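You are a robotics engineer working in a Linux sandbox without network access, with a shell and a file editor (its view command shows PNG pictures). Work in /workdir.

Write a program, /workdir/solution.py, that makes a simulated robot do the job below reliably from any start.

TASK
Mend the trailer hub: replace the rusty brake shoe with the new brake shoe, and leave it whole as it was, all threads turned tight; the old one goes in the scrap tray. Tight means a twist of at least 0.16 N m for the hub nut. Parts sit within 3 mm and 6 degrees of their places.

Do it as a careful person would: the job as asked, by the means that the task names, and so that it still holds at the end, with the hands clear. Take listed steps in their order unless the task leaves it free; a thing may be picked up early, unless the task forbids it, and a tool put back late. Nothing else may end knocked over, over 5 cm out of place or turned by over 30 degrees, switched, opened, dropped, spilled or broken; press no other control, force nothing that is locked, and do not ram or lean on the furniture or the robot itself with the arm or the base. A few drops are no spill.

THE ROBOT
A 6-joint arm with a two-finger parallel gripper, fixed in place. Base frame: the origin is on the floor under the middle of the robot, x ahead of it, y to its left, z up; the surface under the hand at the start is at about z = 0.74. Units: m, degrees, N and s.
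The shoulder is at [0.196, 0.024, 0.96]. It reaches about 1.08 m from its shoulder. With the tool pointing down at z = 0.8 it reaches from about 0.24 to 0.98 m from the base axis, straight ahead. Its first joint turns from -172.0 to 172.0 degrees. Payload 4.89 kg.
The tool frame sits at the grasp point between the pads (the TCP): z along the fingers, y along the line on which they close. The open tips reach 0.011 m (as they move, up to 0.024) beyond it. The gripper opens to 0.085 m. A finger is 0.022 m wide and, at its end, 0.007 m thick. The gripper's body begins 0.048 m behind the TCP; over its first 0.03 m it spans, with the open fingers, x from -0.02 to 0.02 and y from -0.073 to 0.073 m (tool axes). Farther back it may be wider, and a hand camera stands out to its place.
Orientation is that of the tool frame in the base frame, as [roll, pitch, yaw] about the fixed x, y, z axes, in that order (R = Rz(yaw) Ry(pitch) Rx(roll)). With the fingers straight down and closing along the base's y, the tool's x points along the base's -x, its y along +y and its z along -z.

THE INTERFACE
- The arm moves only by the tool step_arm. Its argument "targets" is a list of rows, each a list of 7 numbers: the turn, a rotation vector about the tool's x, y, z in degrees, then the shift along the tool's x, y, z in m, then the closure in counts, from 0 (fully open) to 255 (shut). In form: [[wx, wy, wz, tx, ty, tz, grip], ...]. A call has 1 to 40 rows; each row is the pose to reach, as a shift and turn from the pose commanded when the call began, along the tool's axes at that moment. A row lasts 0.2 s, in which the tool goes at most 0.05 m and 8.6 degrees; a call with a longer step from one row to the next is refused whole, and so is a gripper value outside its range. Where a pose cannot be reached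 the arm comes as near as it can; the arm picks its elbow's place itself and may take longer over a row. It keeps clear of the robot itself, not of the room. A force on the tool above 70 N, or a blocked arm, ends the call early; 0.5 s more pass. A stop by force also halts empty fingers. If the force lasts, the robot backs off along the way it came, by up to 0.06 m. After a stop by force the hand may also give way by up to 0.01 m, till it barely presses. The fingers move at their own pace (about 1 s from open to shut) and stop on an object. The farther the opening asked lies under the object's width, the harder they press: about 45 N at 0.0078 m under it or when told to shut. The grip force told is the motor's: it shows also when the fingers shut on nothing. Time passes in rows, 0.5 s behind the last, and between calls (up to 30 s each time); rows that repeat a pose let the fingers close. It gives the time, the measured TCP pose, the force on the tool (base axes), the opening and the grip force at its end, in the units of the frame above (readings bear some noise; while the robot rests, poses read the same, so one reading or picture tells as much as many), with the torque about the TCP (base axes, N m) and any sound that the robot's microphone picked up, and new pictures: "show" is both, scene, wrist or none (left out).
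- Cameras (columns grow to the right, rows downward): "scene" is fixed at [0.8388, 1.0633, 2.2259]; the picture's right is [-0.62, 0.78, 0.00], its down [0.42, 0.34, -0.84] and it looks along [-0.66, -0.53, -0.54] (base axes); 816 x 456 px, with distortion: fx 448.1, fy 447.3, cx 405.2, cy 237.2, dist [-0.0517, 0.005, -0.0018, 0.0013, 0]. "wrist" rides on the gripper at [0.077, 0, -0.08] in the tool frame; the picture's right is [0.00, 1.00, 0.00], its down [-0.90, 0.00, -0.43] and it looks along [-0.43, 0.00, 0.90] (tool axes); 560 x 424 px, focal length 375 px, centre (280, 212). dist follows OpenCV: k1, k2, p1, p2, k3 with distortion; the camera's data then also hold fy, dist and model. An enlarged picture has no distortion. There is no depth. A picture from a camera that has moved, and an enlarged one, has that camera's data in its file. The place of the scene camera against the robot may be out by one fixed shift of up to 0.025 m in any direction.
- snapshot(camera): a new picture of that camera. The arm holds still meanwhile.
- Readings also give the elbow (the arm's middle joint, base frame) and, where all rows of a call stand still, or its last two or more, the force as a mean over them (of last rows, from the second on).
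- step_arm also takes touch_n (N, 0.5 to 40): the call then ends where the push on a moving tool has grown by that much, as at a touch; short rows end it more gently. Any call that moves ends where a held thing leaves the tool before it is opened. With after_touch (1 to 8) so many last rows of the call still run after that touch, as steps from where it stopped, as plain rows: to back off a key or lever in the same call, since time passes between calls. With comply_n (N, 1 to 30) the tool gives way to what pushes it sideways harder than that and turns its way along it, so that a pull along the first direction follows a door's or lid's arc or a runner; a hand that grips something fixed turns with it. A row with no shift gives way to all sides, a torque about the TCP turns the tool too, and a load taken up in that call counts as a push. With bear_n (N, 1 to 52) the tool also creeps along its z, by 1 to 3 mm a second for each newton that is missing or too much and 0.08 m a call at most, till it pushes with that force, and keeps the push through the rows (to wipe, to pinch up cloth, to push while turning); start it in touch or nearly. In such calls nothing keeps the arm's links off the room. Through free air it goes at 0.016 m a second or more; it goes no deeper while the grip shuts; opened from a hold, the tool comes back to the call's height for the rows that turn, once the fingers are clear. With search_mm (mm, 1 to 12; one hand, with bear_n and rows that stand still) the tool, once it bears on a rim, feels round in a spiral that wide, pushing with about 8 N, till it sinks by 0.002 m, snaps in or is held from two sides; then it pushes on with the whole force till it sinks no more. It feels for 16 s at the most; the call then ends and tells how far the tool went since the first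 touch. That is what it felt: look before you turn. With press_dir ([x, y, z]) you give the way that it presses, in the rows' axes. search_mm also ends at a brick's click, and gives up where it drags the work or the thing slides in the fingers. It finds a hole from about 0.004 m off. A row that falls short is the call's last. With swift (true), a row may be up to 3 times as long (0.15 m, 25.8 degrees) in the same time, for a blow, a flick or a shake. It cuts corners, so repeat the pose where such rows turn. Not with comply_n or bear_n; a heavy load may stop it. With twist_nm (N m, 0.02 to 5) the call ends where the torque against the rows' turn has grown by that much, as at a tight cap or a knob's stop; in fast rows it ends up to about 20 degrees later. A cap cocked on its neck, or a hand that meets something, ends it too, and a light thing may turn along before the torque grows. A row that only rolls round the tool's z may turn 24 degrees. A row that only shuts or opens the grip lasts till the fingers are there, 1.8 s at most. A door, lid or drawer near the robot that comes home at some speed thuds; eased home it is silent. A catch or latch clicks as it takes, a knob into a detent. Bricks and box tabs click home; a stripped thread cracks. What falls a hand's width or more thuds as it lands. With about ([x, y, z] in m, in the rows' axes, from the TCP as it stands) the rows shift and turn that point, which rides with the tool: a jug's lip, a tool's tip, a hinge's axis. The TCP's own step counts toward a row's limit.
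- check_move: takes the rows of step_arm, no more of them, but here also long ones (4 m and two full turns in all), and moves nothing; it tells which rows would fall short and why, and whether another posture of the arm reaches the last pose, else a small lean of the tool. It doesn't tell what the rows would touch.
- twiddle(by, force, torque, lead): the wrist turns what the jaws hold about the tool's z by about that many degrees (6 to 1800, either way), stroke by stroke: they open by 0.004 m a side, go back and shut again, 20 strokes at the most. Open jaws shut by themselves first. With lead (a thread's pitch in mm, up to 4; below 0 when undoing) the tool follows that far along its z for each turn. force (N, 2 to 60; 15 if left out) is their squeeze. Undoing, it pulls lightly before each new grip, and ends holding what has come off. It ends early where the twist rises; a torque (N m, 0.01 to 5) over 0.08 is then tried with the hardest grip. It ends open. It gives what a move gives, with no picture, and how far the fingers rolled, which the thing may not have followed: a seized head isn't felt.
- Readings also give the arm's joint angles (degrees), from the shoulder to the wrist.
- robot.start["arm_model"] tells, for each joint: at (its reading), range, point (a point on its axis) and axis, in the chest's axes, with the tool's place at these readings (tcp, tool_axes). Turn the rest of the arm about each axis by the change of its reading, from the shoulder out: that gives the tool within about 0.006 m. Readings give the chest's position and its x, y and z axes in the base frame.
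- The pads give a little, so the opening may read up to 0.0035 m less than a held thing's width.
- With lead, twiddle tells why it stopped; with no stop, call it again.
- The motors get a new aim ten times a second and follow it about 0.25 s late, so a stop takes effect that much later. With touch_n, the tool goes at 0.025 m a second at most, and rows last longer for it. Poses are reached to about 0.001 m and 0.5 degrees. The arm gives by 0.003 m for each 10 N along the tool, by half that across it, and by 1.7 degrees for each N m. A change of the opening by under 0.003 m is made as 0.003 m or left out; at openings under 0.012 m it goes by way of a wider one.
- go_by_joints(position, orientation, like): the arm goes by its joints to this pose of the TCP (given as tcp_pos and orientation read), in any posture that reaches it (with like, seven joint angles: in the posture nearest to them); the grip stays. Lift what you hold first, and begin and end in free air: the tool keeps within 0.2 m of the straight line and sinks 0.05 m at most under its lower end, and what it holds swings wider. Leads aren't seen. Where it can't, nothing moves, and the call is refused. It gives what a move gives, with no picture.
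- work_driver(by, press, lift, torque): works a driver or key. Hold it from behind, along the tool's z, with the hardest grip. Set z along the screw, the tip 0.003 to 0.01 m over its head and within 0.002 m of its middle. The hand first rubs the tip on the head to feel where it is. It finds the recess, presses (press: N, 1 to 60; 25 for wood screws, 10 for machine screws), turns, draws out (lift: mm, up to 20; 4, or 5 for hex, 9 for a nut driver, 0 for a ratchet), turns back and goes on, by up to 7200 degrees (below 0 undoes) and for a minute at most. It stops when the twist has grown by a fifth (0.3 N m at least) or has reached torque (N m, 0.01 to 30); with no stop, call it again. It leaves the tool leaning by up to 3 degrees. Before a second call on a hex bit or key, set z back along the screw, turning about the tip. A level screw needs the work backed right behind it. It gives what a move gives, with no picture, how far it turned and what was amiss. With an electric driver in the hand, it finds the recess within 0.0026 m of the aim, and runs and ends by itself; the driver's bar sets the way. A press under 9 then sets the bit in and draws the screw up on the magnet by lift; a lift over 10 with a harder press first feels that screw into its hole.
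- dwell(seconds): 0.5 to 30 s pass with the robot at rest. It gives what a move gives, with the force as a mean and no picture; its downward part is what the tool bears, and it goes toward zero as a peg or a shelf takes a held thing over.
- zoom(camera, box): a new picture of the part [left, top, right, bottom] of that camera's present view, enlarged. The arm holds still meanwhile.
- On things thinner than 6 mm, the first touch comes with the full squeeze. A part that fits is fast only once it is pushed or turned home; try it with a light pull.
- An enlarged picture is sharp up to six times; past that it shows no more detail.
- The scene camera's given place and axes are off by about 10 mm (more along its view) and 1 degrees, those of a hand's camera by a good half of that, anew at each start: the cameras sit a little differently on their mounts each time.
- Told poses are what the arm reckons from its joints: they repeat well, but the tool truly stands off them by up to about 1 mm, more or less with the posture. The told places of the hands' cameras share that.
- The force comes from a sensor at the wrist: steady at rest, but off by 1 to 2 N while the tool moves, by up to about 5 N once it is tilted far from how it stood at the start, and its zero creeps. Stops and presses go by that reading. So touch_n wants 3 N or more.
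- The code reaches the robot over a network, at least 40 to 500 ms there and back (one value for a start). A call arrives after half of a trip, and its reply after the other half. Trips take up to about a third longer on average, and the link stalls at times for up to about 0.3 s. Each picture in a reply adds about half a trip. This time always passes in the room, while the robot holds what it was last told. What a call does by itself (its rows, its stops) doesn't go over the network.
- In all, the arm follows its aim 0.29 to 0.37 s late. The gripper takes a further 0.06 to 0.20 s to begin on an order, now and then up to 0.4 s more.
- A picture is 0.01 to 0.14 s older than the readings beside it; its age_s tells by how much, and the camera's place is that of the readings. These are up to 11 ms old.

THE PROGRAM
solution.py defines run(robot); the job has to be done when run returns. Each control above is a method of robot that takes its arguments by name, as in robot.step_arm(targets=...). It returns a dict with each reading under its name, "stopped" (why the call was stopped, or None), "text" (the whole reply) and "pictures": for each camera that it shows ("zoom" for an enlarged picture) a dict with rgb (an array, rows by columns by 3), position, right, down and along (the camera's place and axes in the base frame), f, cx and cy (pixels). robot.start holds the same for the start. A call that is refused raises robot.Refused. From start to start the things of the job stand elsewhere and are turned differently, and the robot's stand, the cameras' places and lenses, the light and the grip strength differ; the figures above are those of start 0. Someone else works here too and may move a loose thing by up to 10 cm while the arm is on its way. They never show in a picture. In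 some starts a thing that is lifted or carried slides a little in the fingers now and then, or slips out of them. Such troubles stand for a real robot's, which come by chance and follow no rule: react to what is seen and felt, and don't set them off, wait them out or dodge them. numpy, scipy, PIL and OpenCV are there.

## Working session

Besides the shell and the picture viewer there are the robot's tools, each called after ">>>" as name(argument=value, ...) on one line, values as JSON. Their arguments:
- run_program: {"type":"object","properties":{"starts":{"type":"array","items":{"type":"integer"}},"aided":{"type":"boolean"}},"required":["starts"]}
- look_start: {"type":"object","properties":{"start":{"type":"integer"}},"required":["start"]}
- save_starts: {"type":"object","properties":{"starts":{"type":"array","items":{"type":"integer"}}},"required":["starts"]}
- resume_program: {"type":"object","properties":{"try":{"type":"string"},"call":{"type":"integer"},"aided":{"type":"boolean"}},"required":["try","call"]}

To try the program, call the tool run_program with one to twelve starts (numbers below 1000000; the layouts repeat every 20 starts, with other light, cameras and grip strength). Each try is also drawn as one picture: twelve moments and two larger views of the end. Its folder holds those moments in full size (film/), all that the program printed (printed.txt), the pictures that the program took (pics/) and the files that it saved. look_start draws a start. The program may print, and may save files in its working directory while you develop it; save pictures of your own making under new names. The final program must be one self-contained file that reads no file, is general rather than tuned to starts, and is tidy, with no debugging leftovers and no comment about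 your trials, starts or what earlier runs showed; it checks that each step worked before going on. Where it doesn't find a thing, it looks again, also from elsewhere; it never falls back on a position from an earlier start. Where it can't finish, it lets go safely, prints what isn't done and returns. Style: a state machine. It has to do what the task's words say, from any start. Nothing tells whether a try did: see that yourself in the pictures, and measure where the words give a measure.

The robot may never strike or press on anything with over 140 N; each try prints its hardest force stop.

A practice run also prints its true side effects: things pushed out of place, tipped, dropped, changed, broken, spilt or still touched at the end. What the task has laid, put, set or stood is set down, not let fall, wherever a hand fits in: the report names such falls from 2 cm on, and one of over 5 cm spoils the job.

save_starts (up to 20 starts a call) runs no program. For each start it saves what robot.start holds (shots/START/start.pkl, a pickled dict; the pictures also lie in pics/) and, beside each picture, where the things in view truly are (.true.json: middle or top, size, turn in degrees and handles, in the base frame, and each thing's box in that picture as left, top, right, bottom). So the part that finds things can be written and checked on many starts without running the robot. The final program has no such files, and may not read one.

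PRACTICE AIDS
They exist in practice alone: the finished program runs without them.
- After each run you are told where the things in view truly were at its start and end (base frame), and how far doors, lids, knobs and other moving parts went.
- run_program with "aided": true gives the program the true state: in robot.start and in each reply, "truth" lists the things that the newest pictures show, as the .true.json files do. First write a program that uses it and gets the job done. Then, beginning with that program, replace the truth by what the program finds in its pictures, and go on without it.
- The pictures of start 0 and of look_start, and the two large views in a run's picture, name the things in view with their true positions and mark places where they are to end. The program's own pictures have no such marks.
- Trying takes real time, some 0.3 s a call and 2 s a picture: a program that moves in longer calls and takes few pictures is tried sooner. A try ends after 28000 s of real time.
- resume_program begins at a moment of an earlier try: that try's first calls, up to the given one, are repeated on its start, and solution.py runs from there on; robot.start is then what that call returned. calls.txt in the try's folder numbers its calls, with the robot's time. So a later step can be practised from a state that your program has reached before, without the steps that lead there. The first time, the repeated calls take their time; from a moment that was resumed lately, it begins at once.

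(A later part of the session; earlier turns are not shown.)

>>> run_program(starts=[100,108,115,105,102,103,107,111,113,114,118,136], aided=true)

```text
start 100: the program ran to its end; ended at 23 s after 18 calls; force stops 0; side effects: none; picture: runs/035_start100/film.png
truly, at the start (base frame, m): brake shoe middle [0.447, -0.616, 0.761], turned 171.0 degrees; brake drum middle [0.27, -0.67, 0.815], turned 180.0 degrees; dust cap middle [0.27, -0.67, 0.87], turned 180.0 degrees; shoe scrap top [0.605, -0.595, 0.749], turned 180.0 degrees
truly, at the end (base frame, m): brake shoe middle [0.447, -0.616, 0.761], turned 171.0 degrees; brake drum middle [0.27, -0.67, 0.815], turned 180.0 degrees; dust cap middle [0.27, -0.67, 0.87], turned 180.0 degrees; shoe scrap top [0.605, -0.595, 0.749], turned 180.0 degrees
#0 measure the hub t=0 call=0
measure the hub: the arm was stopped: out of reach
  RECOVER v0 
measure the hub: the arm was stopped: out of reach
  RECOVER v0 
measure the hub: the arm was stopped: out of reach
  RECOVER v0 
measure the hub: the arm was stopped: out of reach
  RECOVER v0 
measure the hub: the arm was stopped: out of reach
  RECOVER v0 
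measure the hub: the arm was stopped: out of reach
  RECOVER v0 
measure the hub: the arm was stopped: out of reach
  RECOVER v0 
measure the hub: the arm was stopped: out of reach
  RECOVER v0 
measure the hub: the arm was stopped: out of reach
  RECOVER v0 
measure the hub: the arm was stopped: out of reach
  RECOVER v0 
measure the hub: the arm was stopped: out of reach
  RECOVER v0 
measure the hub: the arm was stopped: out of reach
  RECOVER v0 
measure the hub: the arm was stopped: out of reach
  RECOVER v0 
measure the hub: the arm was stopped: out of reach
  RECOVER v0 
measure the hub: the arm was stopped: out of reach
Giving up: too many attempts. Not done: measure the hub; find the scrap tray; find the new brake shoe; take off the dust cap; take off the hub nut; take off the thrust washer; take off the small bearing; take off the brake drum; measure the brake; take off the steady cap; take off the steady spring; take off the return spring; take off the return spring; find the scrap tray; scrap the rusty brake shoe; fit the new brake shoe; fit the return spring; fit the return spring; fit the steady spring; fit the steady cap; fit the return spring; fit the return spring; fit the brake drum; fit the small bearing; fit the thrust washer; fit the hub nut; fit the dust cap
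While withdrawing: the arm was stopped: out of reach
END t 23.3 calls 18

start 108: the program ran to its end; ended at 809 s after 499 calls; force stops 0; side effects: none; picture: runs/035_start108/film.png
truly, at the start (base frame, m): brake shoe middle [0.881, -0.068, 0.761], turned -121.0 degrees; brake drum middle [0.806, -0.283, 0.815], turned -135.0 degrees; dust cap middle [0.806, -0.283, 0.87], turned -135.0 degrees; shoe scrap top [0.99, 0.007, 0.749], turned -135.0 degrees
truly, at the end (base frame, m): brake drum middle [0.806, -0.283, 0.815], turned -135.0 degrees; dust cap middle [0.806, -0.283, 0.87], turned -135.0 degrees; rusty brake shoe middle [0.985, 0.004, 0.765], turned -135.0 degrees; shoe scrap top [0.99, 0.007, 0.749], turned -135.0 degrees; stub axle stand middle [0.806, -0.283, 0.816], turned -135.0 degrees; brake pan middle [0.792, -0.269, 0.746], turned -135.0 degrees; brake leaflet middle [1.041, -0.507, 0.873], turned -143.0 degrees
7) tilt 0 err(-0 -1 1) true tilt 0
  APPROACH v68 1.00/0.43d0.8t1 1.00/0.43d0.4t0 1.00/0.47d0.2t0 1.00/0.44d0.4t0 1.00/0.46d0.2t0 (-160 137 7) tilt 0 err(-0 -0 1) true tilt 0
  GRIP w=0.0469 yaw 90 cost 0.0 fits True
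      in (0.1 -0.2 3.9) [ 0.2 -0.2  1.2]
  INSERT v70 1.00/0.33d1.1t0 (0 -1 176)
  PRESS fast True
  LOCATE v71 0.77/0.30d0.7t0 seated err(0 -1 1) true tilt 0
#24 fit the thrust washer t=575 call=405
  LOCATE v72 1.00/0.68d0.2t0 (33 142 3) tilt 0 err(0 -0 1) true tilt 0
  APPROACH v73 1.00/0.54d0.4t3 0.99/0.52d0.2t0 1.00/0.67d0.4t0 1.00/0.47d0.5t0 1.00/0.57d0.2t0 (34 142 3) tilt 0 err(0 0 1) true tilt 0
  GRIP w=0.0381 yaw 90 cost 0.0 fits True
      in (0.7 -0.3 -0.2) [ 0.2 -0.1 -0.1]
  INSERT v75 0.82/0.33d0.8t0 (0 -0 181)
  LOCATE v76 0.71/0.29d0.9t0 seated err(0 -1 1) true tilt 0
#25 fit the hub nut t=603 call=427
  LOCATE v77 1.00/0.90d0.3t0 (-33 141 8) tilt 0 err(0 -1 1) true tilt 0
  APPROACH v78 1.00/0.82d0.3t0 1.00/0.82d0.1t0 1.00/0.90d0.1t0 1.00/0.82d0.2t0 1.00/0.87d0.1t0 (-33 141 8) tilt 0 err(0 -1 1) true tilt 0
  GRIP w=0.0299 yaw 90 cost 0.0 fits True
  INSERT v80 0.98/0.59d2.1t0 (0 -0 181)
fit the hub nut: it has slid in the fingers
  RECOVER v81 (1 -0 201)
  SET_DOWN v81 (-33 142 68)
  LOCATE v81 1.00/0.86d0.1t0 (-33 142 8) tilt 0 err(0 -1 1) true tilt 0
  APPROACH v82 1.00/0.82d0.3t1 1.00/0.81d0.1t0 1.00/0.86d0.2t0 1.00/0.84d0.2t0 1.00/0.88d0.1t0 (-33 142 8) tilt 0 err(0 -1 1) true tilt 0
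  GRIP w=0.0299 yaw 90 cost 0.0 fits True
      in (0.1 0.3 6.6) [0.4 0.  1.6]
  INSERT v84 1.00/0.71d0.1t0 (0 0 157)
      [467] twiddle []  F [-0.9, 0.4, -0.3] w 0.0452 at (-0 0 153)
      [468] twiddle [] the twist at the wrist rose to the torque asked for F [-1.0, 0.4, -0.4] w 0.0456 at (0 -0 151)
  TIGHTEN fast True
  LOCATE v85 1.00/0.57d0.8t0 seated err(0 -1 1) true tilt 0
#26 fit the dust cap t=770 call=472
  LOCATE v86 1.00/0.57d0.0t0 (-245 114 23) tilt 0 err(-0 -1 0) true tilt 0
  APPROACH v87 1.00/0.56d0.1t0 1.00/0.56d0.1t0 1.00/0.58d0.0t0 1.00/0.58d0.1t0 1.00/0.57d0.1t0 (-245 114 23) tilt 0 err(-0 -1 0) true tilt 0
  GRIP w=0.0496 yaw 90 cost 0.0 fits True
      in (-0.1 -0.3 1.1) [ 0.3 -0.1  0.6]
  INSERT v89 0.83/0.32d0.8t0 (-0 -0 189)
      [494] step_arm ['heard: snap']  F [-3.4, 2.0, 18.0] w 0.0201 at (0 0 172)
  PRESS fast True
  LOCATE v90 0.93/0.50d0.5t0 seated err(0 -1 0) true tilt 0
#27 fit the dust cap t=807 call=498
The hub has its new shoe and is whole again; the rusty shoe is in the scrap tray.
END t 809.4 calls 499

start 115: the program ran to its end; ended at 512 s after 362 calls; force stops 0; side effects: none; picture: runs/035_start115/film.png
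truly, at the start (base frame, m): brake shoe middle [0.864, -0.168, 0.761], turned -135.0 degrees; brake drum middle [0.806, -0.353, 0.815], turned -135.0 degrees; dust cap middle [0.806, -0.353, 0.87], turned -135.0 degrees; shoe scrap top [0.99, -0.063, 0.749], turned -135.0 degrees
truly, at the end (base frame, m): brake shoe middle [0.864, -0.168, 0.761], turned -135.0 degrees; brake drum middle [0.806, -0.353, 0.815], turned -135.0 degrees; dust cap middle [0.806, -0.353, 0.87], turned -135.0 degrees; shoe scrap top [0.99, -0.063, 0.749], turned -135.0 degrees; stub axle stand middle [0.806, -0.353, 0.816], turned -135.0 degrees; brake pan middle [0.792, -0.339, 0.746], turned -135.0 degrees; brake leaflet middle [1.029, -0.542, 0.873], turned -142.0 degrees
OVER v64 (4 1 242)
  FIND_HUB v64 S[0.89/0.49] (3 336 420)
      unreachable (-13 -45 241) would fall short: row 10, 11, 12, 13, 14, 15 (row 10: joint 3 at its end (1 is at the shou
  CAL S[0.90/0.58 0.39/0.18] level 0.7450 err(4 -16 1) true tilt 0
measure the hub: too few bolt holes are in sight
  RECOVER v71 (4 2 241)
  FIND_HUB v71 S[0.89/0.49] (3 335 420)
      unreachable (-13 -45 241) would fall short: row 10, 11, 12, 13, 14, 15 (row 10: joint 3 at its end (1 is at the shou
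  CAL S[0.90/0.56 0.39/0.18] level 0.7450 err(4 -15 1) true tilt 0
measure the hub: too few bolt holes are in sight
  RECOVER v78 (4 2 241)
  FIND_HUB v78 S[0.89/0.48] (3 336 419)
      unreachable (-13 -45 241) would fall short: row 10, 11, 12, 13, 14, 15 (row 10: joint 3 at its end (1 is at the shou
  CAL S[0.90/0.55 0.39/0.17] level 0.7450 err(4 -15 1) true tilt 0
measure the hub: too few bolt holes are in sight
  RECOVER v85 (4 2 241)
  FIND_HUB v85 S[0.89/0.49] (3 335 420)
      unreachable (-13 -46 241) would fall short: row 10, 11, 12, 13, 14, 15 (row 10: joint 3 at its end (1 is at the shou
  CAL S[0.90/0.57 0.40/0.18] level 0.7450 err(4 -15 1) true tilt 0
measure the hub: too few bolt holes are in sight
  RECOVER v92 (4 1 241)
  FIND_HUB v92 S[0.89/0.46] (3 335 420)
      unreachable (-13 -45 241) would fall short: row 10, 11, 12, 13, 14, 15 (row 10: joint 3 at its end (1 is at the shou
  CAL S[0.90/0.58 0.39/0.18] level 0.7450 err(4 -15 1) true tilt 0
measure the hub: too few bolt holes are in sight
  RECOVER v99 (3 2 241)
  FIND_HUB v99 S[0.88/0.48] (3 335 420)
      unreachable (-13 -45 241) would fall short: row 10, 11, 12, 13, 14, 15 (row 10: joint 3 at its end (1 is at the shou
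  CAL S[0.90/0.55 0.39/0.17] level 0.7450 err(4 -15 1) true tilt 0
measure the hub: too few bolt holes are in sight
Giving up: too many attempts. Not done: measure the hub; find the scrap tray; find the new brake shoe; take off the dust cap; take off the hub nut; take off the thrust washer; take off the small bearing; take off the brake drum; measure the brake; take off the steady cap; take off the steady spring; take off the return spring; take off the return spring; find the scrap tray; scrap the rusty brake shoe; fit the new brake shoe; fit the return spring; fit the return spring; fit the steady spring; fit the steady cap; fit the return spring; fit the return spring; fit the brake drum; fit the small bearing; fit the thrust washer; fit the hub nut; fit the dust cap
END t 512.1 calls 362

start 105: the program ran to its end; ended at 828 s after 474 calls; force stops 0; side effects: none; picture: runs/035_start105/film.png
truly, at the start (base frame, m): brake shoe middle [0.714, -0.126, 0.761], turned 20.0 degrees; brake drum middle [0.594, -0.283, 0.815], turned -135.0 degrees; dust cap middle [0.594, -0.283, 0.87], turned -135.0 degrees; shoe scrap top [0.778, 0.007, 0.749], turned -135.0 degrees
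truly, at the end (base frame, m): brake drum middle [0.594, -0.283, 0.815], turned -135.0 degrees; dust cap middle [0.594, -0.283, 0.87], turned -135.0 degrees; rusty brake shoe middle [0.769, 0.007, 0.765], turned -135.0 degrees; shoe scrap top [0.778, 0.007, 0.749], turned -135.0 degrees; stub axle stand middle [0.594, -0.283, 0.816], turned -135.0 degrees; brake pan middle [0.58, -0.269, 0.746], turned -135.0 degrees; brake leaflet middle [0.775, -0.52, 0.873], turned -128.0 degrees
ACH v62 0.98/0.51d0.7t0 0.98/0.49d0.2t0 1.00/0.54d0.3t0 0.95/0.52d0.1t0 0.97/0.50d0.1t0 (-260 -45 50) tilt 0 err(0 -0 1) true tilt 0
  GRIP w=0.066 yaw 90 cost 0.0 fits True
      in (-0.3 0.3 -0.1) [-0.8  0.2  1.3]
  INSERT v64 0.69/0.33d0.2t0 (-0 0 140)
  LOCATE v65 1.00/0.59d0.4t0 seated err(0 0 1) true tilt 0
#23 fit the small bearing t=575 call=374
  LOCATE v66 1.00/0.43d0.3t0 (-161 137 7) tilt 0 err(1 -0 1) true tilt 0
  APPROACH v67 1.00/0.38d1.2t1 1.00/0.38d0.5t0 1.00/0.43d0.2t0 1.00/0.38d0.5t0 1.00/0.40d0.2t0 (-161 137 7) tilt 0 err(1 -0 1) true tilt 0
  GRIP w=0.0468 yaw 90 cost 0.0 fits True
      in (-0.0 -0.7 3.5) [ 1.1 -1.   0.2]
  INSERT v69 1.00/0.30d0.7t0 (-0 -1 176)
  PRESS fast True
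  LOCATE v70 0.78/0.29d0.7t0 seated err(0 0 1) true tilt 0
#24 fit the thrust washer t=614 call=401
  LOCATE v71 1.00/0.63d0.2t0 (32 142 3) tilt 0 err(0 -1 0) true tilt 0
  APPROACH v72 1.00/0.51d0.4t4 0.99/0.50d0.1t0 1.00/0.62d0.4t0 1.00/0.46d0.5t0 1.00/0.52d0.1t0 (32 142 3) tilt 0 err(0 -0 0) true tilt 0
  GRIP w=0.038 yaw 90 cost 0.0 fits True
      in (0.3 0.7 -0.1) [ 0.4 -0.1  0.7]
  INSERT v74 0.89/0.28d0.5t0 (1 0 181)
  LOCATE v75 0.75/0.32d0.5t0 seated err(-1 0 0) true tilt 0
#25 fit the hub nut t=642 call=423
  LOCATE v76 1.00/0.84d0.3t0 (-34 142 8) tilt 0 err(0 -1 0) true tilt 0
  APPROACH v77 1.00/0.75d0.4t0 1.00/0.75d0.0t0 1.00/0.84d0.4t0 1.00/0.74d0.0t0 1.00/0.84d0.2t0 (-33 142 8) tilt 0 err(1 -0 0) true tilt 0
  GRIP w=0.03 yaw 90 cost 0.0 fits True
      in (0.1 0.1 6.5) [0.4 1.  1.5]
  INSERT v79 1.00/0.63d1.0t0 (0 1 157)
      [442] twiddle []  F [-0.4, -0.2, 0.1] w 0.0452 at (-0 -0 153)
      [443] twiddle [] the twist at the wrist rose to the torque asked for F [0.1, -0.1, -0.3] w 0.0452 at (-0 -0 152)
  TIGHTEN fast True
  LOCATE v80 1.00/0.54d0.2t0 seated err(0 0 0) true tilt 0
#26 fit the dust cap t=786 call=447
  LOCATE v81 0.98/0.57d0.2t0 (-246 114 23) tilt 0 err(0 -0 -0) true tilt 0
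  APPROACH v82 0.99/0.54d0.5t0 0.99/0.54d0.1t0 0.98/0.57d0.2t0 1.00/0.53d0.1t0 1.00/0.55d0.1t0 (-246 115 23) tilt 0 err(0 -0 -0) true tilt 0
  GRIP w=0.0496 yaw 90 cost 0.0 fits True
      in (0.3 -0.1 1.1) [-0.2 -0.2  1.9]
  INSERT v84 0.78/0.29d0.1t0 (-0 0 188)
      [469] step_arm ['heard: snap']  F [-3.2, 3.3, 22.2] w 0.02 at (-1 -1 171)
  PRESS fast True
  LOCATE v85 0.90/0.48d0.5t0 seated err(0 0 -0) true tilt 0
#27 fit the dust cap t=825 call=473
The hub has its new shoe and is whole again; the rusty shoe is in the scrap tray.
END t 827.7 calls 474

start 102: the program ran to its end; ended at 750 s after 423 calls; force stops 0; side effects: none; picture: runs/035_start102/film.png
truly, at the start (base frame, m): brake shoe middle [0.792, -0.001, 0.761], turned 33.0 degrees; brake drum middle [0.735, -0.212, 0.815], turned -135.0 degrees; dust cap middle [0.735, -0.212, 0.87], turned -135.0 degrees; shoe scrap top [0.919, 0.078, 0.749], turned -135.0 degrees
truly, at the end (base frame, m): brake shoe middle [0.769, -0.178, 0.791], turned 45.0 degrees; steady spring middle [0.778, -0.169, 0.799], turned -135.0 degrees; return spring middle [0.706, -0.182, 0.794], turned -135.0 degrees; brake shoe middle [0.701, -0.246, 0.791], turned -136.0 degrees; return spring middle [0.764, -0.242, 0.794], turned -135.0 degrees; large bearing middle [0.735, -0.212, 0.79], turned -135.0 degrees; spacer tube middle [0.735, -0.211, 0.823], turned -135.0 degrees; brake drum middle [0.531, -0.425, 0.783], turned -136.0 degrees; small bearing middle [0.525, -0.227, 0.752], turned -135.0 degrees; thrust washer middle [0.659, -0.087, 0.748], turned -135.0 degrees; steady cap middle [0.778, -0.169, 0.812], turned -135.0 degrees; hub nut middle [0.612, -0.134, 0.753], turned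 105.0 degrees; dust cap middle [0.48, -0.302, 0.769], turned -135.0 degrees; rusty brake shoe middle [0.912, 0.077, 0.765], turned -135.0 degrees; shoe scrap top [0.919, 0.078, 0.749], turned -135.0 degrees; scrap tray middle [0.919, 0.078, 0.76], turned -135.0 degrees
call=284
  LOCATE v48 1.00/0.52d0.3t0 (-132 15 6) tilt 0 err(1 0 1) true tilt 0
  APPROACH v49 1.00/0.50d1.0t5 1.00/0.49d0.3t0 1.00/0.52d0.3t0 1.00/0.52d0.2t0 1.00/0.53d0.2t0 (-133 15 6) tilt 0 err(1 0 1) true tilt 0
  GRIP w=0.0124 yaw 180 cost 0.0 fits True
      in (0.5 -0.1 -0.4) [0.2 0.5 0.6]
  INSERT v51 0.73/0.28d0.4t0 (-57 0 115)
  LOCATE v52 0.90/0.38d1.4t0 seated err(-0 0 1) true tilt 0
#19 fit the steady cap t=541 call=306
  LOCATE v53 1.00/0.38d0.3t0 (-147 61 5) tilt 0 err(1 0 1) true tilt 0
  APPROACH v54 1.00/0.36d0.4t1 1.00/0.36d0.2t0 1.00/0.38d0.1t0 1.00/0.40d0.2t0 1.00/0.38d0.0t0 (-147 61 5) tilt 0 err(1 1 1) true tilt 0
  GRIP w=0.016 yaw 180 cost 0.0 fits True
      in (0.7 0.1 0.7) [0.2 0.1 1.4]
  INSERT v56 0.94/0.27d0.9t0 (-56 -0 128)
      [328] step_arm ['heard: snap']  F [-2.7, 1.8, 21.3] w 0.008 at (-57 -0 95)
  PRESS fast True
  LOCATE v57 1.00/0.38d0.6t0 seated err(-0 0 1) true tilt 0
#20 fit the return spring t=579 call=332
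  LOCATE v58 0.94/0.39d1.6t0 seated err(0 -0 0) true tilt 0
#21 fit the return spring t=582 call=335
  LOCATE v59 0.94/0.43d0.9t0 seated err(1 1 0) true tilt 0
#22 fit the brake drum t=584 call=338
  LOCATE v60 0.14/0.04d0.1t0 S[0.25/0.14 0.23/0.11] 0.16/0.05d3.8t0 S[0.26/0.15 0.31/0.12] 0.15/0.05d5.0t0 S[0.54/0.23 0.53/0.22] 0.19/0.05d6.3t0 S[0.26/0.14 0.21/0.10] 0.33/0.09d1.7t0 S[0.38/0.14 0.31/0.12] 0.20/0.05d5.3t0 S[0.51/0.28 0.51/0.23] 0.00/0.00d2.2t0 S[0.59/0.27 0.53/0.21] 0.17/0.05d3.7t0 S[0.57/0.26 0.53/0.22] 0.06/0.02d22.5t0 S[0.51/0.21 0.42/0.18] 0.00/0.00d2.2t0 S[0.49/0.24 0.46/0.21] 0.00/0.00d2.2t0 S[0.25/0.11 0.19/0.10] 0.17/0.05d5.4t0 S[0.49/0.19 0.41/0.15] 0.00/0.00d7.2t0 S[0.51/0.23 0.45/0.21] 0.00/0.00d2.2t0 S[0.24/0.11 0.17/0.09] 0.12/0.04d0.2t0 S[0.36/0.17 0.25/0.12] 0.15/0.05d3.3t0 S[0.25/0.15 0.31/0.12] 0.16/0.05d5.1t0 S[0.55/0.24 0.51/0.23] 0.19/0.04d6.0t0 S[0.28/0.13 0.21/0.09] 0.35/0.10d1.6t0 S[0.38/0.15 0.23/0.12] 0.19/0.05d5.2t0 S[0.54/0.26 0.46/0.24] 0.00/0.00d2.2t0 S[0.57/0.27 0.57/0.21] 0.14/0.04d4.2t0 S[0.60/0.25 0.50/0.21] 0.06/0.02d23.3t0 S[0.47/0.22 0.49/0.17] 0.00/0.00d2.2t0 S[0.56/0.25 0.53/0.23] 0.00/0.00d2.2t0 S[0.25/0.11 0.16/0.09] 0.17/0.05d5.2t0 S[0.50/0.19 0.40/0.15] 0.01/0.00d20.0t0 S[0.55/0.24 0.46/0.20] 0.00/0.00d2.2t0 S[0.23/0.10 0.16/0.08] (-260 -45 50) tilt 0 err(52 -1 1) true tilt 0
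Giving up: the brake drum is nowhere to be seen. Not done: fit the brake drum; fit the small bearing; fit the thrust washer; fit the hub nut; fit the dust cap
END t 749.8 calls 423

start 103: the program ran to its end; ended at 844 s after 484 calls; force stops 0; side effects: none; picture: runs/035_start103/film.png
truly, at the start (base frame, m): brake shoe middle [0.794, -0.168, 0.761], turned -135.0 degrees; brake drum middle [0.736, -0.353, 0.815], turned -135.0 degrees; dust cap middle [0.736, -0.353, 0.87], turned -135.0 degrees; shoe scrap top [0.919, -0.063, 0.749], turned -135.0 degrees; stub axle stand middle [0.736, -0.353, 0.816], turned -135.0 degrees
truly, at the end (base frame, m): brake drum middle [0.735, -0.353, 0.815], turned -135.0 degrees; dust cap middle [0.735, -0.353, 0.87], turned -135.0 degrees; rusty brake shoe middle [0.912, -0.065, 0.765], turned -137.0 degrees; shoe scrap top [0.919, -0.063, 0.749], turned -135.0 degrees; stub axle stand middle [0.736, -0.353, 0.816], turned -135.0 degrees; brake pan middle [0.721, -0.339, 0.746], turned -135.0 degrees; brake leaflet middle [1.001, -0.507, 0.873], turned -138.0 degrees
1 yaw 90 cost 0.0 fits True
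      in (-0.0 0.4 0.3) [0.  0.4 1.9]
  INSERT v67 0.62/0.32d0.2t0 (-0 1 140)
  LOCATE v68 1.00/0.60d0.3t0 seated err(-0 -1 0) true tilt 0
#23 fit the small bearing t=588 call=383
  LOCATE v69 1.00/0.50d0.3t0 (-160 137 7) tilt 0 err(-1 -1 0) true tilt 0
  APPROACH v70 1.00/0.46d0.5t1 1.00/0.46d0.2t0 1.00/0.50d0.3t0 1.00/0.47d0.2t0 1.00/0.48d0.1t0 (-160 138 7) tilt 0 err(-1 -1 0) true tilt 0
  GRIP w=0.0467 yaw 90 cost 0.0 fits True
      in (0.4 -0.0 1.4) [ 0.5 -1.2 -3.1]
  INSERT v72 1.00/0.36d0.3t0 (-0 1 175)
      [407] step_arm [] stopped in row 4: the held thing left the tool; the commanded pose is  F [-0.6, -0.1, -0.3] w 0.0289 at (0 0 152)
  PRESS fast True
  LOCATE v73 0.78/0.32d0.5t0 seated err(-1 0 0) true tilt 0
#24 fit the thrust washer t=628 call=411
  LOCATE v74 1.00/0.68d0.1t0 (33 142 3) tilt 0 err(-0 -1 -0) true tilt 0
  APPROACH v75 1.00/0.53d0.4t3 0.99/0.52d0.1t0 1.00/0.68d0.4t0 1.00/0.45d0.4t0 1.00/0.57d0.3t0 (33 142 3) tilt 0 err(-0 -0 -0) true tilt 0
  GRIP w=0.038 yaw 90 cost 0.0 fits True
      in (0.9 0.3 0.1) [-0.4  0.4  1. ]
  INSERT v77 0.88/0.38d1.1t0 (1 0 182)
  LOCATE v78 0.64/0.27d1.1t0 seated err(-1 -1 -0) true tilt 0
#25 fit the hub nut t=658 call=433
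  LOCATE v79 1.00/0.89d0.1t0 (-33 142 8) tilt 0 err(-1 -0 -0) true tilt 0
  APPROACH v80 1.00/0.83d0.2t1 1.00/0.83d0.0t0 1.00/0.89d0.1t0 1.00/0.84d0.2t0 1.00/0.88d0.2t0 (-33 142 8) tilt 0 err(-1 -0 -0) true tilt 0
  GRIP w=0.03 yaw 90 cost 0.0 fits True
      in (0.3 0.0 6.4) [0.3 0.  1. ]
  INSERT v82 0.98/0.68d0.2t0 (0 -0 157)
      [452] twiddle []  F [0.1, -0.3, -0.1] w 0.0452 at (0 0 153)
      [453] twiddle [] the twist at the wrist rose to the torque asked for F [-0.1, 0.1, 0.5] w 0.0456 at (0 0 153)
  TIGHTEN fast True
  LOCATE v83 1.00/0.61d0.7t0 seated err(-1 -1 -0) true tilt 0
#26 fit the dust cap t=802 call=457
  LOCATE v84 1.00/0.58d0.4t0 (-246 114 23) tilt 0 err(-1 -0 -1) true tilt 0
  APPROACH v85 0.99/0.56d0.1t0 0.99/0.56d0.0t0 1.00/0.58d0.1t0 1.00/0.57d0.0t0 1.00/0.57d0.1t0 (-246 114 23) tilt 0 err(-1 -0 -1) true tilt 0
  GRIP w=0.0498 yaw 90 cost 0.0 fits True
      in (-0.1 0.2 0.9) [0.5 0.1 0.4]
  INSERT v87 0.78/0.29d0.2t0 (0 0 189)
      [479] step_arm ['heard: snap']  F [-3.7, 3.4, 19.7] w 0.0205 at (-1 0 171)
  PRESS fast True
  LOCATE v88 0.88/0.50d0.2t0 seated err(-0 -1 -1) true tilt 0
#27 fit the dust cap t=841 call=483
The hub has its new shoe and is whole again; the rusty shoe is in the scrap tray.
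END t 843.4 calls 484

start 107: the program ran to its end; ended at 823 s after 475 calls; force stops 0; side effects: none; picture: runs/035_start107/film.png
truly, at the start (base frame, m): brake shoe middle [0.782, -0.188, 0.761], turned -157.0 degrees; brake drum middle [0.665, -0.354, 0.815], turned -135.0 degrees; dust cap middle [0.665, -0.354, 0.87], turned -135.0 degrees; shoe scrap top [0.849, -0.064, 0.749], turned -135.0 degrees
truly, at the end (base frame, m): brake drum middle [0.665, -0.354, 0.815], turned -135.0 degrees; dust cap middle [0.665, -0.354, 0.87], turned -130.0 degrees; rusty brake shoe middle [0.842, -0.065, 0.765], turned -134.0 degrees; shoe scrap top [0.849, -0.064, 0.749], turned -135.0 degrees; stub axle stand middle [0.665, -0.354, 0.816], turned -135.0 degrees; brake pan middle [0.651, -0.34, 0.746], turned -135.0 degrees; brake leaflet middle [0.921, -0.527, 0.873], turned -124.0 degrees
48d0.4t0 0.98/0.48d0.1t0 1.00/0.51d0.1t0 0.95/0.50d0.2t0 0.99/0.50d0.2t0 (-260 -46 50) tilt 0 err(0 -1 1) true tilt 0
  GRIP w=0.0659 yaw 90 cost 0.0 fits True
      in (-0.0 -0.7 -0.0) [-0.3 -0.4  1.3]
  INSERT v65 0.68/0.32d0.5t0 (-0 0 140)
  LOCATE v66 1.00/0.53d0.6t0 seated err(-0 -0 1) true tilt 0
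#23 fit the small bearing t=568 call=374
  LOCATE v67 1.00/0.41d0.2t0 (-160 137 7) tilt 0 err(0 -0 1) true tilt 0
  APPROACH v68 1.00/0.38d0.2t1 1.00/0.38d0.0t0 1.00/0.41d0.2t0 1.00/0.39d0.1t0 1.00/0.40d0.2t0 (-160 138 7) tilt 0 err(0 -0 1) true tilt 0
  GRIP w=0.0467 yaw 90 cost 0.0 fits True
      in (0.5 -0.7 4.0) [-0.5  0.2  1.1]
  INSERT v70 1.00/0.28d0.5t0 (0 -1 175)
  PRESS fast True
  LOCATE v71 0.78/0.27d0.8t0 seated err(-0 -0 1) true tilt 0
#24 fit the thrust washer t=607 call=401
  LOCATE v72 1.00/0.60d0.5t0 (33 142 3) tilt 0 err(1 -1 1) true tilt 0
  APPROACH v73 0.98/0.47d0.4t3 0.98/0.46d0.0t0 1.00/0.60d0.4t0 1.00/0.39d0.7t0 1.00/0.53d0.4t0 (33 142 3) tilt 0 err(0 -0 1) true tilt 0
  GRIP w=0.0381 yaw 90 cost 0.0 fits True
      in (-0.2 0.1 -0.3) [ 0.1 -0.6  0.5]
  INSERT v75 0.88/0.34d0.1t0 (0 0 181)
  LOCATE v76 0.66/0.30d0.7t0 seated err(1 -1 1) true tilt 0
#25 fit the hub nut t=636 call=423
  LOCATE v77 1.00/0.77d0.1t0 (-33 142 8) tilt 0 err(-1 -1 1) true tilt 0
  APPROACH v78 1.00/0.71d0.2t1 1.00/0.70d0.1t0 1.00/0.77d0.1t0 1.00/0.71d0.1t0 1.00/0.73d0.1t0 (-33 142 8) tilt 0 err(-1 -1 1) true tilt 0
  GRIP w=0.0301 yaw 90 cost 0.0 fits True
      in (-0.1 -0.4 6.3) [0.1 0.  0.6]
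  INSERT v80 1.00/0.56d0.4t0 (-0 -0 156)
      [442] twiddle []  F [0.0, 0.7, -0.4] w 0.0451 at (0 0 153)
      [443] twiddle [] the twist at the wrist rose to the torque asked for F [-0.5, 0.2, -0.1] w 0.0456 at (0 0 152)
  TIGHTEN fast True
  LOCATE v81 1.00/0.50d0.6t0 seated err(-0 -0 1) true tilt 0
#26 fit the dust cap t=779 call=447
  LOCATE v82 1.00/0.52d0.1t0 (-245 114 23) tilt 0 err(-1 -1 0) true tilt 0
  APPROACH v83 0.99/0.48d0.1t0 1.00/0.48d0.1t0 1.00/0.51d0.1t0 1.00/0.47d0.0t0 1.00/0.48d0.1t0 (-245 114 23) tilt 0 err(-1 -1 0) true tilt 0
  GRIP w=0.0493 yaw 90 cost 0.0 fits True
      in (-0.1 -0.1 1.3) [ 0.  -0.4  0.9]
  INSERT v85 0.76/0.27d0.4t0 (0 -0 189)
      [470] step_arm ['heard: snap']  F [-5.7, 5.1, 31.6] w 0.0208 at (-0 -1 171)
  PRESS fast True
  LOCATE v86 0.90/0.42d0.6t0 seated err(-0 -0 0) true tilt 0
#27 fit the dust cap t=820 call=474
The hub has its new shoe and is whole again; the rusty shoe is in the scrap tray.
END t 822.5 calls 475

start 111: the program ran to its end; ended at 995 s after 502 calls; force stops 0; side effects: none; picture: runs/035_start111/film.png
truly, at the start (base frame, m): brake shoe middle [0.442, -0.53, 0.761], turned 180.0 degrees; brake drum middle [0.27, -0.62, 0.815], turned 180.0 degrees; dust cap middle [0.27, -0.62, 0.87], turned 180.0 degrees; shoe scrap top [0.605, -0.545, 0.749], turned 180.0 degrees; stub axle stand middle [0.27, -0.62, 0.816], turned 180.0 degrees; brake pan middle [0.27, -0.6, 0.746], turned 180.0 degrees; scrap tray middle [0.605, -0.545, 0.76], turned 180.0 degrees
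truly, at the end (base frame, m): brake drum middle [0.27, -0.621, 0.815], turned 180.0 degrees; dust cap middle [0.27, -0.621, 0.87], turned -180.0 degrees; rusty brake shoe middle [0.6, -0.539, 0.765], turned -180.0 degrees; shoe scrap top [0.605, -0.545, 0.749], turned 180.0 degrees; stub axle stand middle [0.27, -0.62, 0.816], turned 180.0 degrees; brake pan middle [0.27, -0.6, 0.746], turned 180.0 degrees; brake leaflet middle [0.291, -0.92, 0.873], turned 178.0 degrees
659 yaw 90 cost 0.0 fits True
      in (0.2 -0.3 -0.0) [-0.1  0.4  0.4]
  INSERT v63 0.66/0.36d0.4t0 (0 0 140)
  LOCATE v64 1.00/0.65d0.6t0 seated err(0 1 0) true tilt 0
#23 fit the small bearing t=702 call=400
  LOCATE v65 1.00/0.51d0.2t0 (-160 138 7) tilt 0 err(1 0 0) true tilt 0
  APPROACH v66 1.00/0.46d0.5t1 1.00/0.46d0.3t0 1.00/0.51d0.1t0 1.00/0.48d0.2t0 1.00/0.48d0.2t0 (-160 138 7) tilt 0 err(1 0 0) true tilt 0
  GRIP w=0.0467 yaw 90 cost 0.0 fits True
      in (-0.1 -0.2 3.6) [ 0.2 -0.2  1.3]
  INSERT v68 1.00/0.37d0.5t0 (-0 -0 175)
      [424] step_arm [] stopped in row 4: the held thing left the tool; the commanded pose is  F [-0.5, 0.0, 0.8] w 0.0289 at (-0 1 159)
  PRESS fast True
  LOCATE v69 0.77/0.33d0.7t0 seated err(0 1 0) true tilt 0
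#24 fit the thrust washer t=752 call=428
  LOCATE v70 1.00/0.71d0.1t0 (33 142 3) tilt 0 err(1 0 -0) true tilt 0
  APPROACH v71 1.00/0.57d0.3t2 1.00/0.56d0.1t0 1.00/0.71d0.3t0 1.00/0.48d0.2t0 1.00/0.61d0.1t0 (33 142 3) tilt 0 err(1 1 -0) true tilt 0
  GRIP w=0.038 yaw 90 cost 0.0 fits True
      in (0.1 -0.6 -0.6) [-0.1 -0.3  0.5]
  INSERT v73 0.84/0.33d0.7t0 (-0 -0 181)
  LOCATE v74 0.75/0.34d1.0t0 seated err(1 1 -0) true tilt 0
#25 fit the hub nut t=789 call=450
  LOCATE v75 1.00/0.95d0.3t0 (-33 141 8) tilt 0 err(0 -0 -0) true tilt 0
  APPROACH v76 1.00/0.87d0.1t0 1.00/0.86d0.1t0 1.00/0.95d0.1t0 1.00/0.83d0.1t0 1.00/0.94d0.1t0 (-33 141 8) tilt 0 err(0 -0 -0) true tilt 0
  GRIP w=0.03 yaw 90 cost 0.0 fits True
      in (-0.1 -0.1 6.4) [-0.5 -0.2  1.6]
  INSERT v78 1.00/0.72d0.3t0 (0 -0 156)
      [469] twiddle []  F [-0.2, -0.2, 0.5] w 0.0452 at (-0 0 151)
      [470] twiddle [] the twist at the wrist rose to the torque asked for F [-0.7, -0.7, 1.5] w 0.0456 at (-0 0 150)
  TIGHTEN fast True
  LOCATE v79 0.98/0.58d0.6t0 seated err(0 -0 -0) true tilt 0
#26 fit the dust cap t=943 call=474
  LOCATE v80 0.98/0.63d0.2t0 (-240 100 23) tilt 0 err(-0 0 -1) true tilt 0
  APPROACH v81 1.00/0.62d0.4t0 1.00/0.61d0.1t0 1.00/0.63d0.0t0 1.00/0.62d0.2t0 1.00/0.64d0.1t0 (-240 100 23) tilt 0 err(-0 0 -1) true tilt 0
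  GRIP w=0.0496 yaw 90 cost 0.0 fits True
      in (-0.3 -0.3 1.0) [0.5 0.7 0.6]
  INSERT v83 0.83/0.34d1.0t0 (-1 -0 188)
      [497] step_arm ['heard: snap']  F [0.3, 4.6, 34.3] w 0.0203 at (1 -1 171)
  PRESS fast True
  LOCATE v84 0.90/0.52d0.5t0 seated err(0 1 -1) true tilt 0
#27 fit the dust cap t=992 call=501
The hub has its new shoe and is whole again; the rusty shoe is in the scrap tray.
END t 995.2 calls 502

start 113: the program ran to its end; ended at 946 s after 486 calls; force stops 0; side effects: none; picture: runs/035_start113/film.png
truly, at the start (base frame, m): brake shoe middle [0.794, -0.239, 0.761], turned -135.0 degrees; brake drum middle [0.736, -0.424, 0.815], turned -135.0 degrees; dust cap middle [0.736, -0.424, 0.87], turned -135.0 degrees; shoe scrap top [0.919, -0.134, 0.749], turned -135.0 degrees; stub axle stand middle [0.736, -0.424, 0.816], turned -135.0 degrees; brake pan middle [0.721, -0.41, 0.746], turned -135.0 degrees
truly, at the end (base frame, m): brake drum middle [0.735, -0.424, 0.815], turned -135.0 degrees; dust cap middle [0.735, -0.424, 0.87], turned -135.0 degrees; rusty brake shoe middle [0.912, -0.133, 0.765], turned -134.0 degrees; shoe scrap top [0.919, -0.134, 0.749], turned -135.0 degrees; stub axle stand middle [0.736, -0.424, 0.816], turned -135.0 degrees; brake pan middle [0.721, -0.41, 0.746], turned -135.0 degrees; brake leaflet middle [1.026, -0.625, 0.873], turned -134.0 degrees
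7d0.2t0 1.00/0.44d0.1t0 1.00/0.45d0.2t0 (-160 138 7) tilt 0 err(0 0 1) true tilt 0
  GRIP w=0.0468 yaw 90 cost 0.0 fits True
      in (0.5 -0.3 2.9) [ 0.4 -0.2  1.2]
  INSERT v68 1.00/0.33d1.0t0 (0 0 175)
  PRESS fast True
  LOCATE v69 0.77/0.31d0.3t0 seated err(-1 -0 1) true tilt 0
#24 fit the thrust washer t=690 call=397
  LOCATE v70 1.00/0.69d0.3t0 (33 142 3) tilt 0 err(-0 0 1) true tilt 0
  APPROACH v71 1.00/0.56d0.3t3 1.00/0.55d0.1t0 1.00/0.69d0.3t0 1.00/0.49d0.3t0 1.00/0.59d0.0t0 (34 142 3) tilt 0 err(-0 1 1) true tilt 0
  GRIP w=0.038 yaw 90 cost 0.0 fits True
      [412] step_arm [] stopped in row 4: the held thing left the tool; the commanded pose is  F [-0.2, -0.3, 0.1] w 0.0 at (30 123 120)
fit the thrust washer: it has left the fingers
  RECOVER v73 (30 123 160)
  LOCATE v73 0.14/0.08d10.0t0 S[1.00/0.69 0.21/0.07] (33 143 6) tilt 1 err(-1 1 4) true tilt 0
  APPROACH v74 1.00/0.55d3.4t3 1.00/0.54d0.2t0 1.00/0.67d0.2t0 1.00/0.48d0.4t0 1.00/0.60d0.1t0 (33 142 3) tilt 0 err(-1 0 1) true tilt 0
  GRIP w=0.038 yaw 90 cost 0.0 fits True
      in (0.1 -0.0 -0.3) [-0.4 -0.1  1.1]
  INSERT v76 0.73/0.29d1.2t0 (-0 1 181)
  LOCATE v77 0.70/0.29d1.3t0 seated err(0 1 1) true tilt 0
#25 fit the hub nut t=748 call=435
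  LOCATE v78 1.00/0.87d0.3t0 (-33 141 8) tilt 0 err(-1 -0 1) true tilt 0
  APPROACH v79 1.00/0.83d0.7t1 1.00/0.82d0.4t0 1.00/0.87d0.2t0 1.00/0.86d0.3t0 1.00/0.90d0.2t0 (-33 141 8) tilt 0 err(-1 0 1) true tilt 0
  GRIP w=0.0301 yaw 90 cost 0.0 fits True
      in (0.1 0.4 6.4) [ 0.6 -0.5  0.7]
  INSERT v81 0.98/0.64d0.2t0 (0 0 157)
      [454] twiddle []  F [-0.3, 0.0, -0.3] w 0.0452 at (1 0 154)
      [455] twiddle [] the twist at the wrist rose to the torque asked for F [0.1, -0.5, 0.3] w 0.0455 at (1 0 153)
  TIGHTEN fast True
  LOCATE v82 0.97/0.57d0.3t0 seated err(-1 -0 1) true tilt 0
#26 fit the dust cap t=898 call=459
  LOCATE v83 1.00/0.63d0.3t0 (-245 115 23) tilt 0 err(-1 0 0) true tilt 0
  APPROACH v84 1.00/0.58d0.4t0 1.00/0.58d0.1t0 1.00/0.62d0.2t0 1.00/0.56d0.2t0 1.00/0.62d0.2t0 (-245 115 23) tilt 0 err(-1 -0 0) true tilt 0
  GRIP w=0.0497 yaw 90 cost 0.0 fits True
      in (-0.1 -0.5 1.2) [0.1 0.2 0.7]
  INSERT v86 0.81/0.29d0.5t0 (-0 -0 188)
      [481] step_arm ['heard: snap']  F [-1.7, 1.9, 17.9] w 0.02 at (-0 -0 172)
  PRESS fast True
  LOCATE v87 0.88/0.49d0.6t0 seated err(0 -0 0) true tilt 0
#27 fit the dust cap t=943 call=485
The hub has its new shoe and is whole again; the rusty shoe is in the scrap tray.
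END t 945.7 calls 486

start 114: the program ran to its end; ended at 856 s after 521 calls; force stops 0; side effects: none; picture: runs/035_start114/film.png
truly, at the start (base frame, m): brake shoe middle [0.796, -0.277, 0.761], turned -135.0 degrees; brake drum middle [0.665, -0.424, 0.815], turned -135.0 degrees; dust cap middle [0.665, -0.424, 0.87], turned -135.0 degrees; shoe scrap top [0.849, -0.134, 0.749], turned -135.0 degrees
truly, at the end (base frame, m): brake drum middle [0.664, -0.424, 0.815], turned -135.0 degrees; dust cap middle [0.664, -0.424, 0.87], turned -134.0 degrees; rusty brake shoe middle [0.84, -0.133, 0.765], turned -135.0 degrees; shoe scrap top [0.849, -0.134, 0.749], turned -135.0 degrees; stub axle stand middle [0.665, -0.424, 0.816], turned -135.0 degrees; brake pan middle [0.651, -0.41, 0.746], turned -135.0 degrees; brake leaflet middle [0.907, -0.639, 0.873], turned -129.0 degrees
659 yaw 90 cost 0.0 fits True
      in (-0.5 -0.3 0.5) [-0.6  0.8  1.5]
  INSERT v75 0.76/0.37d0.3t0 (0 -0 140)
  LOCATE v76 1.00/0.56d0.5t0 seated err(1 -0 1) true tilt 0
#23 fit the small bearing t=607 call=420
  LOCATE v77 1.00/0.50d0.3t0 (-160 137 7) tilt 0 err(0 -0 1) true tilt 0
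  APPROACH v78 1.00/0.44d0.7t1 1.00/0.44d0.4t0 1.00/0.49d0.3t0 1.00/0.45d0.2t0 1.00/0.46d0.1t0 (-160 137 7) tilt 0 err(0 -0 1) true tilt 0
  GRIP w=0.0468 yaw 90 cost 0.0 fits True
      in (0.4 -0.4 4.0) [ 0.1 -0.3  1.5]
  INSERT v80 1.00/0.34d0.5t0 (-0 -1 175)
      [444] step_arm [] stopped in row 4: the held thing left the tool; the commanded pose is  F [0.2, -0.8, -0.6] w 0.0296 at (-0 0 159)
  PRESS fast True
  LOCATE v81 0.78/0.30d0.6t0 seated err(0 1 1) true tilt 0
#24 fit the thrust washer t=645 call=448
  LOCATE v82 1.00/0.65d0.3t0 (33 142 3) tilt 0 err(0 -0 1) true tilt 0
  APPROACH v83 1.00/0.52d0.9t4 1.00/0.50d0.1t0 1.00/0.65d0.2t0 1.00/0.40d0.2t0 1.00/0.56d0.1t0 (33 142 3) tilt 0 err(-0 -0 1) true tilt 0
  GRIP w=0.0378 yaw 90 cost 0.0 fits True
      in (0.4 0.2 -0.3) [ 0.4 -0.3  1.4]
  INSERT v85 0.84/0.35d0.4t0 (1 0 181)
  LOCATE v86 0.73/0.35d1.0t0 seated err(-1 -0 1) true tilt 0
#25 fit the hub nut t=673 call=470
  LOCATE v87 1.00/0.80d0.2t0 (-32 142 8) tilt 0 err(1 -0 1) true tilt 0
  APPROACH v88 1.00/0.74d0.2t1 1.00/0.74d0.0t0 1.00/0.80d0.1t0 1.00/0.77d0.0t0 1.00/0.77d0.1t0 (-33 142 8) tilt 0 err(1 -0 1) true tilt 0
  GRIP w=0.03 yaw 90 cost 0.0 fits True
      in (-0.2 0.4 6.4) [0.2 0.1 1.1]
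  INSERT v90 1.00/0.55d0.4t0 (-0 0 156)
      [489] twiddle []  F [-0.2, -0.9, -0.9] w 0.0452 at (-0 0 152)
      [490] twiddle [] the twist at the wrist rose to the torque asked for F [0.2, -0.6, -1.1] w 0.0456 at (-0 -0 150)
  TIGHTEN fast True
  LOCATE v91 0.98/0.54d0.2t0 seated err(0 -0 1) true tilt 0
#26 fit the dust cap t=816 call=494
  LOCATE v92 0.98/0.53d0.2t0 (-245 115 23) tilt 0 err(0 -0 0) true tilt 0
  APPROACH v93 0.98/0.51d0.4t0 0.99/0.51d0.0t0 1.00/0.53d0.2t0 0.98/0.50d0.1t0 1.00/0.56d0.1t0 (-245 115 23) tilt 0 err(0 -0 0) true tilt 0
  GRIP w=0.0495 yaw 90 cost 0.0 fits True
      in (-0.6 -0.3 1.0) [ 0.3 -0.2  0.7]
  INSERT v95 0.76/0.27d0.6t0 (-1 0 188)
      [516] step_arm ['heard: snap']  F [-3.7, 3.1, 19.1] w 0.0199 at (-1 0 172)
  PRESS fast True
  LOCATE v96 0.77/0.36d0.6t0 seated err(1 -0 0) true tilt 0
#27 fit the dust cap t=854 call=520
The hub has its new shoe and is whole again; the rusty shoe is in the scrap tray.
END t 856.4 calls 521

start 118: the program ran to its end; ended at 944 s after 478 calls; force stops 0; side effects: none; picture: runs/035_start118/film.png
truly, at the start (base frame, m): brake shoe middle [0.838, -0.197, 0.761], turned -92.0 degrees; brake drum middle [0.735, -0.354, 0.815], turned -135.0 degrees; dust cap middle [0.735, -0.354, 0.87], turned -135.0 degrees; shoe scrap top [0.919, -0.064, 0.749], turned -135.0 degrees
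truly, at the end (base frame, m): brake drum middle [0.735, -0.354, 0.815], turned -135.0 degrees; dust cap middle [0.735, -0.354, 0.87], turned -135.0 degrees; rusty brake shoe middle [0.911, -0.063, 0.765], turned -135.0 degrees; shoe scrap top [0.919, -0.064, 0.749], turned -135.0 degrees; stub axle stand middle [0.735, -0.354, 0.816], turned -135.0 degrees; brake pan middle [0.721, -0.339, 0.746], turned -135.0 degrees; brake leaflet middle [0.916, -0.593, 0.873], turned -132.0 degrees
72
  LOCATE v66 1.00/0.47d0.2t0 (-160 138 7) tilt 0 err(0 -0 1) true tilt 0
  APPROACH v67 1.00/0.43d0.2t1 1.00/0.43d0.0t0 1.00/0.47d0.2t0 1.00/0.45d0.2t0 1.00/0.44d0.1t0 (-160 138 7) tilt 0 err(0 -0 1) true tilt 0
  GRIP w=0.0468 yaw 90 cost 0.0 fits True
      in (-0.3 0.0 3.8) [ 0.7 -0.2  1.6]
  INSERT v69 0.91/0.30d0.4t0 (-0 0 175)
      [396] step_arm [] stopped in row 4: the held thing left the tool; the commanded pose is  F [0.5, 0.8, -0.5] w 0.0291 at (0 -0 156)
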